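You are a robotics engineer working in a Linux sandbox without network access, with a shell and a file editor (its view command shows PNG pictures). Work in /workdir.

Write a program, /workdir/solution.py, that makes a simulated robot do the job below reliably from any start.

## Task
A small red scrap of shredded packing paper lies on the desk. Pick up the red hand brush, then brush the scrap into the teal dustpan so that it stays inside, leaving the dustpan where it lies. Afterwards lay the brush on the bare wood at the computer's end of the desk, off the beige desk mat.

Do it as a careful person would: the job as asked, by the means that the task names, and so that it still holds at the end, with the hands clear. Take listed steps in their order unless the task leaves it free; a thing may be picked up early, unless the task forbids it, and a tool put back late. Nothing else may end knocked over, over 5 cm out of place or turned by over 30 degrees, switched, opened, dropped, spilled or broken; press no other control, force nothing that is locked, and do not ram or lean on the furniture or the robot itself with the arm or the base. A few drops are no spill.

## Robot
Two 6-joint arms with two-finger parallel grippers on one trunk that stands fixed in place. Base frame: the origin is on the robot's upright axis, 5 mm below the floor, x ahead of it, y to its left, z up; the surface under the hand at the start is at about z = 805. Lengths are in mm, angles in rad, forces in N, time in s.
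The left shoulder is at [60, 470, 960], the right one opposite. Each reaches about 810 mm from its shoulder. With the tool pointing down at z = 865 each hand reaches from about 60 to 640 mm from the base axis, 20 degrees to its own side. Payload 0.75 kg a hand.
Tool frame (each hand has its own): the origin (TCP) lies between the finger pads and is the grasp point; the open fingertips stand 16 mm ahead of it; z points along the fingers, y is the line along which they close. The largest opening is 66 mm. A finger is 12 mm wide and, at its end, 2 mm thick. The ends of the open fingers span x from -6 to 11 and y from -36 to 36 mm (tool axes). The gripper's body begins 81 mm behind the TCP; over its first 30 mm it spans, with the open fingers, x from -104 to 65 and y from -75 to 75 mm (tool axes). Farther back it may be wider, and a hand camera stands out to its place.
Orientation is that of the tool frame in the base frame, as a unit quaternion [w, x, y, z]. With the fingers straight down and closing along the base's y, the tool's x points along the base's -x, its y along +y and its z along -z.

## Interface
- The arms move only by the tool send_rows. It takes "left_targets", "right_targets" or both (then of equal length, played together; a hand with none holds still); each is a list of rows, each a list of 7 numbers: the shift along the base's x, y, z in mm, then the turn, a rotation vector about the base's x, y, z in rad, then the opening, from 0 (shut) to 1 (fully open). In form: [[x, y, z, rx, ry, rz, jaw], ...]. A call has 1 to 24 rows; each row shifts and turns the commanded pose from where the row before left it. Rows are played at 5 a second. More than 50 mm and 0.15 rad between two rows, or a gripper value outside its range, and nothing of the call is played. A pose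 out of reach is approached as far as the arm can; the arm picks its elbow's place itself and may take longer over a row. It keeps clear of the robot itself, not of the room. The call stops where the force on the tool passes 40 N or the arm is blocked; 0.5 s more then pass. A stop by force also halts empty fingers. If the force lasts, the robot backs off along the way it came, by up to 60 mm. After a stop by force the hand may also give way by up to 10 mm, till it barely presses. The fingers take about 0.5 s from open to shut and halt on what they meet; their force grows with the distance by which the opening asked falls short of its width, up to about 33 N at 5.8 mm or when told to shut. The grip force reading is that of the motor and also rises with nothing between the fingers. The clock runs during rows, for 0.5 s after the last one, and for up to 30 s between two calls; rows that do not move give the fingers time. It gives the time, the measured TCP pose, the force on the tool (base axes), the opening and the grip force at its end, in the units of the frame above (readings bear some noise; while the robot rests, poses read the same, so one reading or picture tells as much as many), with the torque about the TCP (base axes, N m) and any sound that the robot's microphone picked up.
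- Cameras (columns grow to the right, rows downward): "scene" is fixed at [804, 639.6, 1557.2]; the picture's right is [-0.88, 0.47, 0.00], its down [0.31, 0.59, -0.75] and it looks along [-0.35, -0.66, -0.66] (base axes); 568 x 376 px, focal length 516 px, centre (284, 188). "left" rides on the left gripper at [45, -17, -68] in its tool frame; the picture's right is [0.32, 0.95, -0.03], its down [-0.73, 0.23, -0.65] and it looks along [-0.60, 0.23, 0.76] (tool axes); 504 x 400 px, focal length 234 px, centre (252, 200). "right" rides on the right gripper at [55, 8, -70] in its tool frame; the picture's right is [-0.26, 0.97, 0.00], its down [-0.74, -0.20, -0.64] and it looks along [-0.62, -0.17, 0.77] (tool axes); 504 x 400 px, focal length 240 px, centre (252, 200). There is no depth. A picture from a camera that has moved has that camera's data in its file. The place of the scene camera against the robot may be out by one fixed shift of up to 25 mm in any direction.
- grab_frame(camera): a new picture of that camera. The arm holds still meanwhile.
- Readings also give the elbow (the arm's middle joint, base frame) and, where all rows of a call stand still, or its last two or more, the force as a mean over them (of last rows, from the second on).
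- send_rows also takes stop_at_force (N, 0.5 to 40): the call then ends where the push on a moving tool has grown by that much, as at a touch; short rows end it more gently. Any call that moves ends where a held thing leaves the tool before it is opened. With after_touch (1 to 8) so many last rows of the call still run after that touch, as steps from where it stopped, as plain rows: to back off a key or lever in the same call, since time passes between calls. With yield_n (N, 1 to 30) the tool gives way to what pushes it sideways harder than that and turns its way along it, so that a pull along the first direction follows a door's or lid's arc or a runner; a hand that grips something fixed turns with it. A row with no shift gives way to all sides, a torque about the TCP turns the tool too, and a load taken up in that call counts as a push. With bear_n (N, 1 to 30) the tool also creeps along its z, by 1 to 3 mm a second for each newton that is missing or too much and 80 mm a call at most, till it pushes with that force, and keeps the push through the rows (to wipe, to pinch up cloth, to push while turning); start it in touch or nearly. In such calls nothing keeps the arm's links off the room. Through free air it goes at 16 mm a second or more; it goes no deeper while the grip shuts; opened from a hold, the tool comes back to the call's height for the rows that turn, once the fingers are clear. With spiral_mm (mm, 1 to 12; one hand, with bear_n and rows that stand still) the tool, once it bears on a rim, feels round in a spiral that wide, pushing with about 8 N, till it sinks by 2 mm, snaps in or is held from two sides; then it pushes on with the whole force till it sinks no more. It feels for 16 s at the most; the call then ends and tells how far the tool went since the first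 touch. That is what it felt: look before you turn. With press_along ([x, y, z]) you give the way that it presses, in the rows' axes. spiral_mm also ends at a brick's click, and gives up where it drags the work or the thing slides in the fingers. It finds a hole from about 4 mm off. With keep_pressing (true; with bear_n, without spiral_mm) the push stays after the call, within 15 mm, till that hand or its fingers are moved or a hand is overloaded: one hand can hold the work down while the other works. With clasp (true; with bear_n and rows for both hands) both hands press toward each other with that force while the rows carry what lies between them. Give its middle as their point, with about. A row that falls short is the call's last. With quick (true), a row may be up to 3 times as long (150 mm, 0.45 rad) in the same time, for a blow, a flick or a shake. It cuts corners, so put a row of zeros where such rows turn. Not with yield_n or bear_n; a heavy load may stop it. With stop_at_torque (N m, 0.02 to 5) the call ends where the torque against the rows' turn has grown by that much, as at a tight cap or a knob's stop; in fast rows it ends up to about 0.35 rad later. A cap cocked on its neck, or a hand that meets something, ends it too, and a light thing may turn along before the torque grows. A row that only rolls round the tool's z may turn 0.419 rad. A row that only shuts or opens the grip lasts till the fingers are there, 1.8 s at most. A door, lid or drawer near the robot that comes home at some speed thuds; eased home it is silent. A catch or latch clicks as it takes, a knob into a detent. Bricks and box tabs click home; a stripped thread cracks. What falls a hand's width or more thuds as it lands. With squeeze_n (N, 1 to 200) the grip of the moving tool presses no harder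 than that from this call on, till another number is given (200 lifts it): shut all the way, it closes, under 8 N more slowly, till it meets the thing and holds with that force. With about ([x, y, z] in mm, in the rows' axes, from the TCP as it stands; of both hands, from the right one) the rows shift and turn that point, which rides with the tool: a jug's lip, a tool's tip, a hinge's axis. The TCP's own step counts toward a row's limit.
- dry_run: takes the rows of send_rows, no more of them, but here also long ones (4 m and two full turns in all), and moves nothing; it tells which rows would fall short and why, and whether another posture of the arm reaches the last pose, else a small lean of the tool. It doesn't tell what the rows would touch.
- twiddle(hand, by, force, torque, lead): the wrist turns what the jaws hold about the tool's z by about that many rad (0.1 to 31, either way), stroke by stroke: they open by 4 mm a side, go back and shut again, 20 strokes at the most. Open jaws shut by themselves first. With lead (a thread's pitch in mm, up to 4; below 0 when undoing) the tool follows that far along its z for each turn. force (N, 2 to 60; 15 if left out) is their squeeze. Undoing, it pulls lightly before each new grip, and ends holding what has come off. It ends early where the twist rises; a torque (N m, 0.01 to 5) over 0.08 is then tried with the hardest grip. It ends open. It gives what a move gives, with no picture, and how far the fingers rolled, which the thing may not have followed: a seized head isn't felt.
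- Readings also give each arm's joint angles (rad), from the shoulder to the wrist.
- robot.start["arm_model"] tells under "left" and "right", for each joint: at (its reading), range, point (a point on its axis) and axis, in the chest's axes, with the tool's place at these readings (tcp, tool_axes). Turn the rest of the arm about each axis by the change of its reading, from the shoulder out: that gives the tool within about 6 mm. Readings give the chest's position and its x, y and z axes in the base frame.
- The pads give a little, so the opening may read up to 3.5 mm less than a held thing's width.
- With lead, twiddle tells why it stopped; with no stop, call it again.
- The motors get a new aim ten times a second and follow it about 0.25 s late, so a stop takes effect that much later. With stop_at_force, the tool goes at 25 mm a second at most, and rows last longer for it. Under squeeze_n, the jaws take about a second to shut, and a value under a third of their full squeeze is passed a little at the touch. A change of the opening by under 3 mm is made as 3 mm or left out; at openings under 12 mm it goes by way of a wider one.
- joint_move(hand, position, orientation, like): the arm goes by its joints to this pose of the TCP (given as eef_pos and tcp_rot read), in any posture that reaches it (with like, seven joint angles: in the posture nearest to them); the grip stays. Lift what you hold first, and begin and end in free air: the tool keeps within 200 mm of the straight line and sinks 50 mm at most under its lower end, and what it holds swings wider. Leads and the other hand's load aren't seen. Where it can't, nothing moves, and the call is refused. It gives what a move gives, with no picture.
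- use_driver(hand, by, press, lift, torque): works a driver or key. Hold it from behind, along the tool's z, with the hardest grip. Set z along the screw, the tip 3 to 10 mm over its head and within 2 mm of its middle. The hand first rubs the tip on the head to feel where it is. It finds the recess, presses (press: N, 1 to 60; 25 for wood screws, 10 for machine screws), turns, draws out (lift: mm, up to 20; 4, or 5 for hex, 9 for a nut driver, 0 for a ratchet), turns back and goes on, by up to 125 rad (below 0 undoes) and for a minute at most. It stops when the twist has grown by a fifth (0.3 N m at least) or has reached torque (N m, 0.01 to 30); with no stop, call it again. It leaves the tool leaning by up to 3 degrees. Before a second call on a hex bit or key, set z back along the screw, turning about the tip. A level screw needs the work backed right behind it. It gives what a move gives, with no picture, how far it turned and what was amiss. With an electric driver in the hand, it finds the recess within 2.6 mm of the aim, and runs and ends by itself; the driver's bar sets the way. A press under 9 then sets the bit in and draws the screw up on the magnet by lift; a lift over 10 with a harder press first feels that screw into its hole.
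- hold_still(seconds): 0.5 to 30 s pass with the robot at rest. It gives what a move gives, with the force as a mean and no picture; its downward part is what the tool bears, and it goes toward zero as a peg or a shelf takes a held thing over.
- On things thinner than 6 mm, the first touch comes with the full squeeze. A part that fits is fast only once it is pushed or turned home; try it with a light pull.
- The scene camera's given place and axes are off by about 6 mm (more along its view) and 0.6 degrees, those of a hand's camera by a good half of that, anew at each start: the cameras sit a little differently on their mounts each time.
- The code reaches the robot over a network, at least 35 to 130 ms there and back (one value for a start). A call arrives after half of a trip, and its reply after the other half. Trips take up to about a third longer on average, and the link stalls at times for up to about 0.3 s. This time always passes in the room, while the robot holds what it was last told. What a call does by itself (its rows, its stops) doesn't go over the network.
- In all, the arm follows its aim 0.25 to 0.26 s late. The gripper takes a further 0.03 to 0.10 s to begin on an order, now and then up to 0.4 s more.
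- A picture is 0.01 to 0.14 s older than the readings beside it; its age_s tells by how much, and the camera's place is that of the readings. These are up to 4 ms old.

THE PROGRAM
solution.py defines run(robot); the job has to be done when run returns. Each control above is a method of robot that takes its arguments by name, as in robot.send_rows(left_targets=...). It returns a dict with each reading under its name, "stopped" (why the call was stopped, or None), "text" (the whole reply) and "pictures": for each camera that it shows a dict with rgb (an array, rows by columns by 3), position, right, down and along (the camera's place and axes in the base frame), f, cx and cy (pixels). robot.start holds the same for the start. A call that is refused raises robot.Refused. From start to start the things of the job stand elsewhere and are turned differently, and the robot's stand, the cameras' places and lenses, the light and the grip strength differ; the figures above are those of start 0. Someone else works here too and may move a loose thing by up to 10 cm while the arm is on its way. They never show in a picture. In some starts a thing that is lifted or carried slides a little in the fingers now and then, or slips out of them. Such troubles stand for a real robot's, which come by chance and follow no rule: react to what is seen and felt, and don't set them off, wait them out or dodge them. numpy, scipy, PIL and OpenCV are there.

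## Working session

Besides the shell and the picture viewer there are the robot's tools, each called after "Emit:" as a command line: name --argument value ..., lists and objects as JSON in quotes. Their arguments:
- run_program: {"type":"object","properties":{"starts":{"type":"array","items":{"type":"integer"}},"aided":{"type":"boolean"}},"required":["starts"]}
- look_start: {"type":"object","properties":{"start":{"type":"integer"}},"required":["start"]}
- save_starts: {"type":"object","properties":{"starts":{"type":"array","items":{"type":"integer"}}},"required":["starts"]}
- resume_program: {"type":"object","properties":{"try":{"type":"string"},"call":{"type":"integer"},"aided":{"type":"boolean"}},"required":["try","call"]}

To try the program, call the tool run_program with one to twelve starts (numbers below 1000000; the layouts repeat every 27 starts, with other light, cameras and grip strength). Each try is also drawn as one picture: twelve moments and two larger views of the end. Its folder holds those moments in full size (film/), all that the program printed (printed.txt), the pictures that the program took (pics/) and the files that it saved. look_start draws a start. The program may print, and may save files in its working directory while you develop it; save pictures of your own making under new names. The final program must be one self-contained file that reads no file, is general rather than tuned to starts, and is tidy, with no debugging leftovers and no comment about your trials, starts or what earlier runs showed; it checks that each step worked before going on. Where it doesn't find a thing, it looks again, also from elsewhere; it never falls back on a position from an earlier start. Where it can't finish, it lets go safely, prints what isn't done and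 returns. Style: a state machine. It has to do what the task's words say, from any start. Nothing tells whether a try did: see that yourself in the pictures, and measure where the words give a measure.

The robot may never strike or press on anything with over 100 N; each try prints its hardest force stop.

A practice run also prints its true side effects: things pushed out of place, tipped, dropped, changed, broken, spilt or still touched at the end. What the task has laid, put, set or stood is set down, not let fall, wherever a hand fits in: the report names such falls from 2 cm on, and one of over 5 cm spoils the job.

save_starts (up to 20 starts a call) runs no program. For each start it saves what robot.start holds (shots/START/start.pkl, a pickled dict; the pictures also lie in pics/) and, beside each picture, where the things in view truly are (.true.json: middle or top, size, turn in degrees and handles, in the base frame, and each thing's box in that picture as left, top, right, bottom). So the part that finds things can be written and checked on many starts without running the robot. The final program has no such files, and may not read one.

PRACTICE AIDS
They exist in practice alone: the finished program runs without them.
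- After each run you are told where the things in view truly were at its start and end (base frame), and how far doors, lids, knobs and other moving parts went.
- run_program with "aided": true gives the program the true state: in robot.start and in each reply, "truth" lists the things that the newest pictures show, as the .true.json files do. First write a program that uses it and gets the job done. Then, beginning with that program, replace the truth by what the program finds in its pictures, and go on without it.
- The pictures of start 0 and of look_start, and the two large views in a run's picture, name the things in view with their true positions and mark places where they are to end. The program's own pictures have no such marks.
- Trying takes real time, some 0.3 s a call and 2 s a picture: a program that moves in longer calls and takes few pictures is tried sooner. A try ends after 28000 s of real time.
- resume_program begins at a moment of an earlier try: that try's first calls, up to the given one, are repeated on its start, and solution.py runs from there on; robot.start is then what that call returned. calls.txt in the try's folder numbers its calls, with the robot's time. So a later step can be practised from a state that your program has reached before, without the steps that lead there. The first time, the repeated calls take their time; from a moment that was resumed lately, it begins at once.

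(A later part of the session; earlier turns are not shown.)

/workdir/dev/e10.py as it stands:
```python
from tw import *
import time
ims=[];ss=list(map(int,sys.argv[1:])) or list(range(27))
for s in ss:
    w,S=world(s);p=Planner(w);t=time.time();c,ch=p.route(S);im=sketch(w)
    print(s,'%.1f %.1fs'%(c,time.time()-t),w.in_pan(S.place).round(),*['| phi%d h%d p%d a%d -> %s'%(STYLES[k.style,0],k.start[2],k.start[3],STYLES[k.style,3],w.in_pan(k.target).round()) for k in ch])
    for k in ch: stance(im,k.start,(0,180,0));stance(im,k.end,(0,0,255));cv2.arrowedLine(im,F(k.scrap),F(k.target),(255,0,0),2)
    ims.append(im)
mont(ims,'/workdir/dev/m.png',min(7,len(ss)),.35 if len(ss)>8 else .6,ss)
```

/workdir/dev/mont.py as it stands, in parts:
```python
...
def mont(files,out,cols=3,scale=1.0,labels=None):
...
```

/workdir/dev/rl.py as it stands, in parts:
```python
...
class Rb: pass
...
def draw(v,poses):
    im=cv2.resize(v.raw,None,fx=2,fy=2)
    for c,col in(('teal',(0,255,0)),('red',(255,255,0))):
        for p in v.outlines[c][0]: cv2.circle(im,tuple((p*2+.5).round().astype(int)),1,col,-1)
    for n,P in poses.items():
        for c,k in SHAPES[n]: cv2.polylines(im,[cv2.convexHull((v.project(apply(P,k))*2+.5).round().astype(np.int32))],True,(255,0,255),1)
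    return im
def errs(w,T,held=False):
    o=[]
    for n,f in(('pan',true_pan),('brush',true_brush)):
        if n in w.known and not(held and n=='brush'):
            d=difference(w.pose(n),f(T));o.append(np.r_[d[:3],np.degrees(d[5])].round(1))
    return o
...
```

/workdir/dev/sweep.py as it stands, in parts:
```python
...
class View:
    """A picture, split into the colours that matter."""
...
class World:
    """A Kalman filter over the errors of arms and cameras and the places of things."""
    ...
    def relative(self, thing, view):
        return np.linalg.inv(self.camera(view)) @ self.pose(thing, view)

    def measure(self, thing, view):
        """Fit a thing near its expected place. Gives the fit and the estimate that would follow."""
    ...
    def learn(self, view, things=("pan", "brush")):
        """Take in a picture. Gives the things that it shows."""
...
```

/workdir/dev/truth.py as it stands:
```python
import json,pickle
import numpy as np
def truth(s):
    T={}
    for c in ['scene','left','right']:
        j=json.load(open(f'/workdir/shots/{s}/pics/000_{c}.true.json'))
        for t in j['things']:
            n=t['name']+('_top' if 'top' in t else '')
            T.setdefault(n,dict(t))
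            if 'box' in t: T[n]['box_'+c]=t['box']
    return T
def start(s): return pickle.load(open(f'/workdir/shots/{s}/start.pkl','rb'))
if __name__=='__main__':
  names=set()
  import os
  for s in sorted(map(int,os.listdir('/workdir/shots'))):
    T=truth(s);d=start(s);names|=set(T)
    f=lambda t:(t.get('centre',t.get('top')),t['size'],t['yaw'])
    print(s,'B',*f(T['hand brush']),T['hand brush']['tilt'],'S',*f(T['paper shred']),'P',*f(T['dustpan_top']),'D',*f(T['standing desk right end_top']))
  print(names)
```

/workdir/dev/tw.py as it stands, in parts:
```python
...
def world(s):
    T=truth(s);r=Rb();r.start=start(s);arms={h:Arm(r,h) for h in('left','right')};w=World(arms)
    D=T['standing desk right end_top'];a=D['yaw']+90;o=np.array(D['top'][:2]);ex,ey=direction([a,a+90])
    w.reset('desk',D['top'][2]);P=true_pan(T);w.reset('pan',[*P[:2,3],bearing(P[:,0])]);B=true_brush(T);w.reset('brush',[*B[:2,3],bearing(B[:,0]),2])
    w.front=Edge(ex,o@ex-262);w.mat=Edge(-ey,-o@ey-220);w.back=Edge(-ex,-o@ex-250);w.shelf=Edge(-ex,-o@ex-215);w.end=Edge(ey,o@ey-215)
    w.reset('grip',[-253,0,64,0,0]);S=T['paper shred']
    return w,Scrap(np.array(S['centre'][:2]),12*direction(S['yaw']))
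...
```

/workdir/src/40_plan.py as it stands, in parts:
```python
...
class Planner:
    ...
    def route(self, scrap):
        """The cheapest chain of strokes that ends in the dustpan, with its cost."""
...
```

View /workdir/dev/m.png

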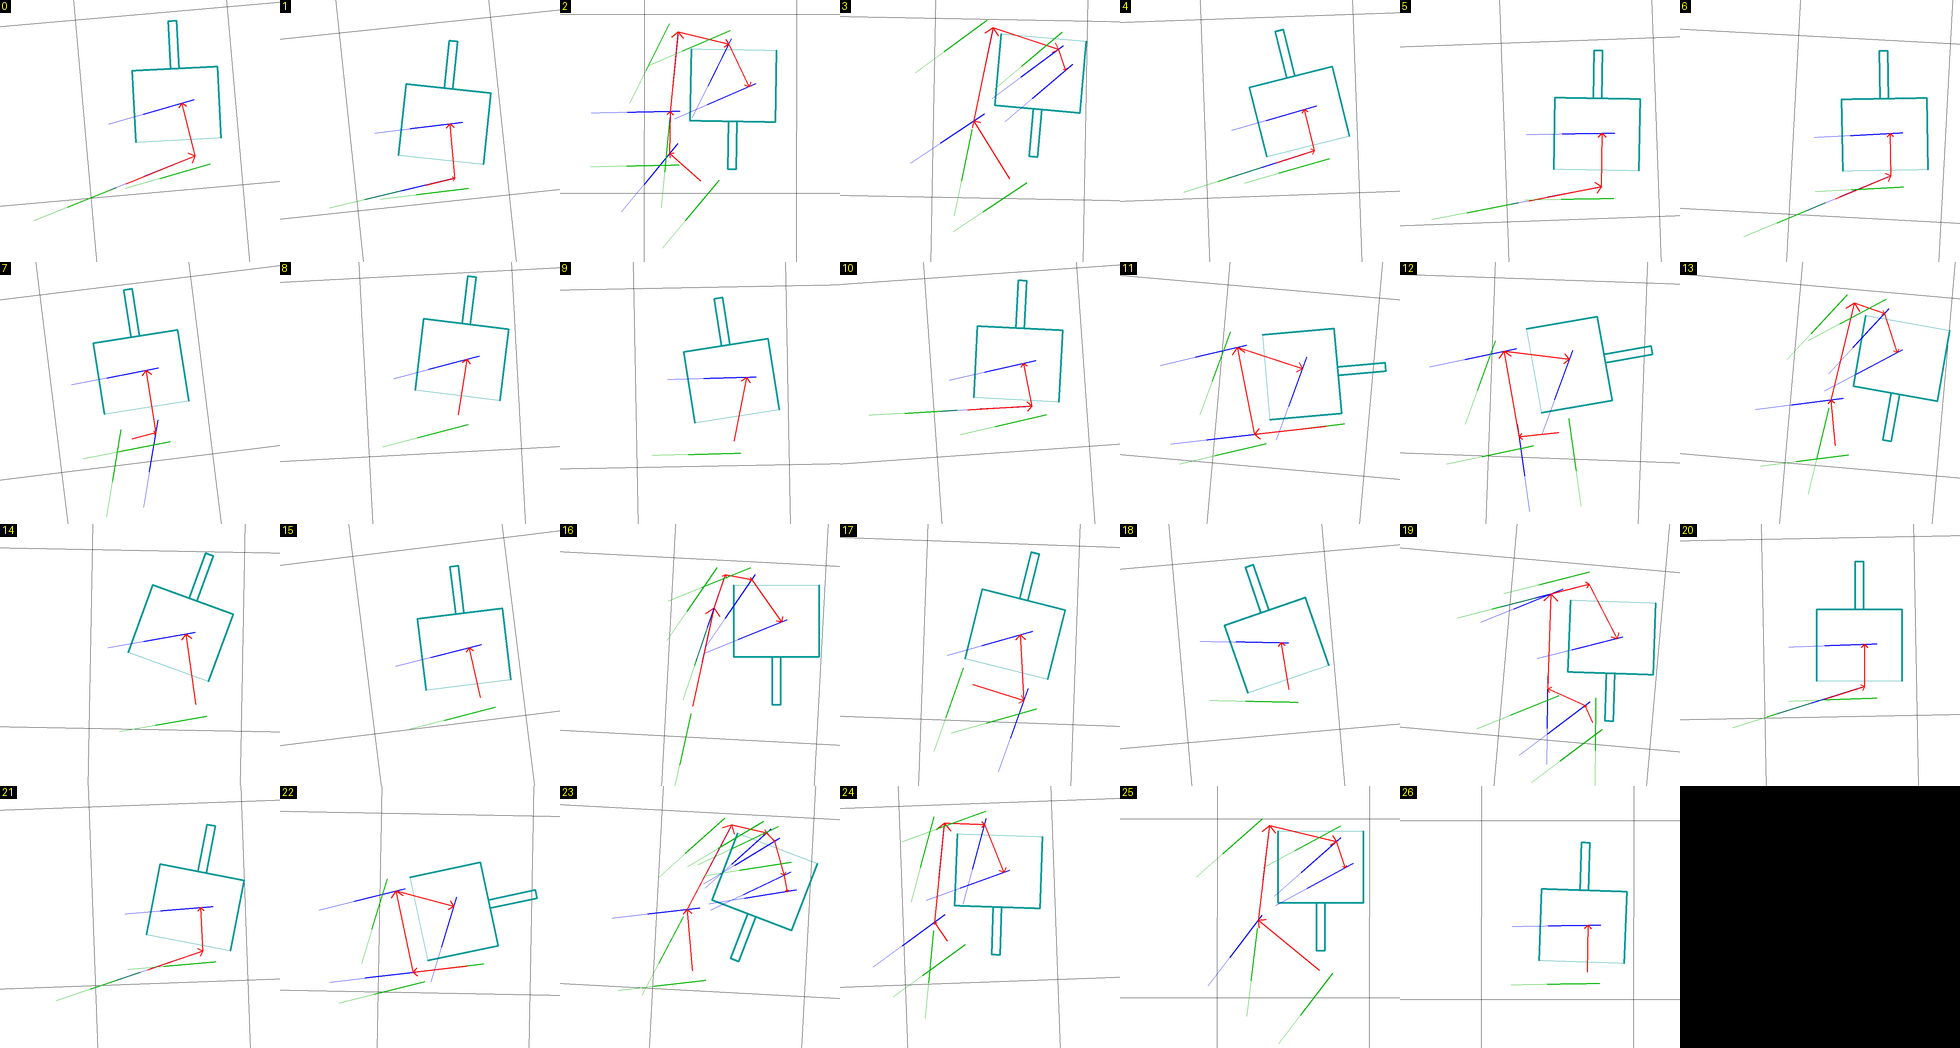

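```bash
cd /workdir
cd dev && cat > e11.py <<'E'
from tw import *
import time
for s in (list(map(int,sys.argv[1:])) or range(40)):
    T=truth(s);r=Rb();r.start=start(s);arms={h:Arm(r,h) for h in('left','right')};w=World(arms);t=time.time();o=[]
    for c in('right','left','scene'):
        v=View(c,r.start['pictures'][c],arms);o.append(c[0]+':'+''.join(sorted(x[0] for x in w.learn(v))))
    print(s,*o,*errs(w,T),'%.1fs'%(time.time()-t),arms['left'].measured[:3,3].round(),arms['right'].measured[:3,3].round())
E
python e11.py
```

```text
0 r:p l:bp s:bp [ 1.8 -2.3 -2.6  0.6] [-0.7 -1.9 -3.5  0.1] 0.8s [ 331.  126. 1019.] [ 324. -143. 1019.]
1 r:bp l:bp s:bp [ 9.2 -1.4  1.9 -0.3] [ -11.1  151.1    1.5 -179.1] 0.6s [ 262.  124. 1076.] [ 277.  -85. 1066.]
2 r:p l:bp s:bp [ 5.8 -1.2  0.6  0.3] [ 4.9 -0.2 -0.4 -0.7] 0.8s [ 366.  203. 1033.] [ 323. -146. 1055.]
3 r:bp l:bp s:bp [-5.3  4.  -4.9  0.2] [-3.2  0.  -8.3 -0.4] 0.6s [ 346.   76. 1016.] [ 298. -193. 1115.]
4 r:p l:bp s:bp [ 1.4 -1.7  0.3  0.3] [ 1.1  1.2 -0.5 -0.5] 0.8s [ 333.  122. 1013.] [ 314. -166. 1090.]
5 r:p l:bp s:bp [ 2.8 -5.2 -5.2 -0.6] [ 0.9 -7.1 -6.4 -0.6] 0.8s [ 345.   80. 1020.] [ 263. -124. 1089.]
6 r:p l:b s:bp [ 0.4  1.5 -3.2 -0. ] [-1.2  0.8 -4.6 -0.2] 0.8s [ 279.   80. 1070.] [ 399. -305. 1077.]
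7 r:p l:bp s:bp [2.4 4.  2.8 0.9] [-0.5  4.9  1.1  0.1] 0.7s [ 312.  167. 1062.] [ 335. -116. 1033.]
8 r:bp l:b s:b [ 3.4 -2.3 -4.4 -0.4] [-10.7  18.9  -5.9  -0.1] 0.9s [ 332.  123. 1043.] [ 302. -185. 1115.]
9 r:p l:bp s:bp [-8.8 -6.1 -5.7  0.2] [-10.4  -5.   -6.8  -0.4] 0.8s [ 277.   86. 1062.] [ 311. -170. 1111.]
10 r:p l:b s:bp [ 0.2 -1.4 -3.4 -0.4] [-0.6 -2.7 -3.8  0.1] 0.7s [ 320.  153. 1038.] [ 325. -141. 1013.]
11 r:p l:bp s:bp [-0.6  6.  -3.   0.5] [-1.8  8.2 -4.8  0.3] 0.6s [ 342.   92. 1012.] [ 369. -293. 1055.]
12 r:p l:bp s:bp [1.7 4.  1.3 1.2] [3.6 0.  0.6 1.1] 0.6s [ 330.  129. 1008.] [ 329. -131. 1056.]
13 r:p l:bp s:bp [ 2.1  0.3 -1.8  0.3] [-0.3 -2.7 -3.5  0.7] 0.8s [ 283.   64. 1055.] [ 344. -238. 1063.]
14 r:p l:bp s:bp [4.4 2.2 3.7 0.2] [1.9 1.1 3.4 0.5] 0.6s [ 343.   89. 1005.] [ 360. -214. 1066.]
15 r:p l:bp s:bp [ 1.   3.7 -1.8 -0.1] [ 0.6  2.7 -1.7 -0.9] 0.6s [ 334.  118. 1011.] [ 385. -225. 1038.]
16 r:p l:b s:bp [-9.  -4.  -3.9 -0.5] [-7.7  0.5 -4.2 -0.9] 0.8s [ 340.  101. 1019.] [ 313. -166. 1065.]
17 r:p l:bp s:bp [-0.7  3.6 -1.1 -0.2] [-1.3  3.1 -2.2 -0.1] 0.6s [ 269.  111. 1064.] [ 318. -158. 1074.]
18 r:p l:bp s:bp [-10.9   0.5   0.7  -0.9] [-14.2  -3.   -1.4  -0.8] 0.6s [ 368.  199. 1028.] [ 337. -108. 1003.]
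19 r:p l:bp s:bp [4.6 4.6 1.4 0.1] [3.8 0.  0.9 0.1] 0.6s [ 284.   60. 1065.] [ 399. -326. 1044.]
20 r:p l:b s:bp [-4.3  1.4 -2.2 -0.7] [-3.4 -0.4 -3.9  0.4] 0.8s [ 318.  158. 1083.] [ 311. -170. 1054.]
21 r:bp l:b s:bp [108.4 129.2  -7.  -77.4] [-7.4 14.2 -7.7 -0.1] 0.9s [ 338.  107. 1013.] [ 315. -162. 1096.]
22 r:p l:bp s:bp [ 8.6 -2.3  1.6 -0.3] [ 6.2 -2.5  0.1 -0.2] 0.6s [ 279.   79. 1084.] [ 362. -210. 1036.]
23 r:p l:bp s:bp [ 1.9 -8.3 -0.4 -0.9] [ 7.2 -3.8 -0.9 -0.8] 0.7s [ 281.   73. 1086.] [ 267. -113. 1076.]
24 r:p l:bp s:bp [ 4.  -1.7  0.3  0.4] [ 7.3 -2.2 -0.6  0.5] 0.6s [ 317.  158. 1069.] [ 332. -124. 1041.]
25 r:p l:b s:bp [-2.7 -9.5  0.8 -1.1] [-0.8 -4.3 -0.9 -1.2] 0.7s [ 346.   80. 1018.] [ 298. -192. 1104.]
26 r:p l:bp s:bp [ 3.4 -0.7 -0.2  0.9] [-4.   0.1 -2.6  1.2] 0.6s [ 343.   88. 1019.] [ 365. -204. 1019.]
27 r:p l:bp s:bp [ 1.5 -0.9 -2.7  0.3] [-0.2 -1.1 -3.6  0.1] 0.6s [ 335.  115. 1019.] [ 322. -147. 1019.]
28 r:p l:b s:bp [16.7  0.2  3.4 -0.4] [13.3  2.2  1.7 -0.4] 0.8s [ 367.  200. 1017.] [ 332. -121. 1016.]
29 r:p l:bp s:bp [ 7.7  1.9 -1.1  0.7] [ 5.8  0.8 -2.2  0.3] 0.6s [ 312.  168. 1087.] [ 327. -136. 1009.]
30 r:p l:bp s:bp [-1.6  9.4  0.   0.8] [-3.1  4.5 -2.2  0.1] 0.7s [ 275.   92. 1092.] [ 306. -180. 1096.]
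31 r:p l:bp s:bp [ 0.8  5.1  0.4 -0.5] [ 1.5  4.2 -0.3 -0.3] 0.6s [ 337.  109. 1032.] [ 328. -134. 1035.]
32 r:p l:b s:bp [-4.7  2.9 -4.6 -0.9] [-5.8  1.4 -5.8 -1. ] 0.9s [ 330.  128. 1022.] [ 395. -218. 1021.]
33 r:p l:bp s:bp [-2.1  8.6 -6.3  0.6] [-11.6   4.5  -8.5  -1.6] 0.6s [ 346.   80. 1015.] [ 352. -226. 1041.]
34 r:p l:bp s:bp [ 4.  -4.2 -2.1  1.2] [ 0.2 -2.  -3.2  0.4] 0.6s [ 308.  175. 1106.] [ 334. -116. 1007.]
35 r:p l:bp s:bp [-1.4  1.3 -6.9 -1.1] [-1.6 -0.5 -7.7 -0.6] 0.6s [ 272.  102. 1060.] [ 327. -135. 1020.]
36 r:p l:bp s:bp [-4.6 -4.2 -2.7 -0.1] [-5.7 -3.5 -3.9 -0.9] 0.5s [ 264.  121. 1071.] [ 329. -128. 1019.]
37 r:p l:b s:bp [-3.8  2.8 -0.7 -0.3] [-4.7  1.2 -0.9  0. ] 0.6s [ 328.  132. 1014.] [ 271. -104. 1072.]
38 r:p l:bp s:bp [ 5.9  0.   1.5 -0.1] [ 5.8 -1.9 -0.1 -0.2] 0.6s [ 279.   83. 1074.] [ 356. -221. 1077.]
39 r:p l:bp s:bp [ 6.8  0.2 -2.9  0.5] [ 6.4  8.  -4.9  0.1] 0.6s [ 336.  111. 1007.] [ 359. -215. 1066.]
```

```bash
cd /workdir/dev && cat > e12.py <<'E'
from tw import *
ims=[]
for s in (1,21,8):
    T=truth(s);r=Rb();r.start=start(s);arms={h:Arm(r,h) for h in('left','right')};w=World(arms);o=[]
    for c in('right','left','scene'):
        v=View(c,r.start['pictures'][c],arms);v.raw=r.start['pictures'][c]['rgb']
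        pre={t:w.measure(t,v)[0] for t in w.known}
        seen=w.learn(v)
        f=lambda f:'%d %.2f %.2f %.1f'%(f.hits,f.agreement,f.coverage,f.surprise)
        print(s,c,seen,{t:f(x) for t,x in pre.items()},{t:f(w.measure(t,v)[0]) for t in w.known},*errs(w,T))
        ims.append(draw(v,{t:w.relative(t,v) for t in w.known}))
mont(ims,'/workdir/dev/m.png',3,.5)
E
python e12.py
```

```text
1 right {'brush', 'pan'} {} {'brush': '76 0.98 0.31 0.1', 'pan': '157 0.99 0.59 1.2'} [ 19.5 -12.1  -1.1  -2.5] [ 15.3 142.2  -2.6 178.6]
1 left {'brush', 'pan'} {'brush': '103 0.82 0.47 2.2', 'pan': '52 0.98 0.17 0.7'} {'brush': '104 0.82 0.48 0.9', 'pan': '51 0.96 0.16 1.3'} [10.3 -4.5  3.3 -1.3] [ -4.2 147.6   2.3 179.7]
1 scene {'brush', 'pan'} {'brush': '33 0.77 0.27 2.0', 'pan': '131 0.98 0.66 1.9'} {'brush': '33 0.77 0.27 0.3', 'pan': '131 0.98 0.66 0.2'} [ 9.2 -1.4  1.9 -0.3] [ -11.1  151.1    1.5 -179.1]
21 right {'brush', 'pan'} {} {'brush': '107 0.99 0.42 0.1', 'pan': '151 0.99 0.58 0.5'} [-6.1  6.7  0.4  1. ] [-10.    7.9  -1.1   1.3]
21 left {'brush'} {'brush': '171 0.99 0.76 2.4', 'pan': '0 0.00 0.00 1.5'} {'brush': '171 0.99 0.76 0.2', 'pan': '0 0.00 0.00 1.1'} [-1.3  2.7  0.8 -1.5] [ 1.8  1.2 -0.6 -1.5]
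21 scene {'brush', 'pan'} {'brush': '71 0.95 0.66 1.5', 'pan': '54 0.54 0.20 1.7'} {'brush': '65 0.87 0.64 0.3', 'pan': '72 0.80 0.31 1.1'} [108.4 129.2  -7.  -77.4] [-7.4 14.2 -7.7 -0.1]
8 right {'brush', 'pan'} {} {'brush': '69 0.93 0.31 0.4', 'pan': '126 0.98 0.53 0.2'} [-1.7  7.1 -8.   0.9] [ -17.2  161.5   -9.8 -178.7]
8 left {'brush'} {'brush': '118 0.77 0.42 1.6', 'pan': '26 1.00 0.07 1.1'} {'brush': '121 0.78 0.43 0.9', 'pan': '26 1.00 0.07 0.7'} [ 3.4 -2.3 -4.2 -0.4] [ -5.2 151.5  -5.8 180. ]
8 scene {'brush'} {'brush': '36 0.60 0.33 1.8', 'pan': '56 0.52 0.21 2.7'} {'brush': '58 0.79 0.56 0.0', 'pan': '54 0.50 0.20 3.0'} [ 3.4 -2.3 -4.4 -0.4] [-10.7  18.9  -5.9  -0.1]
```

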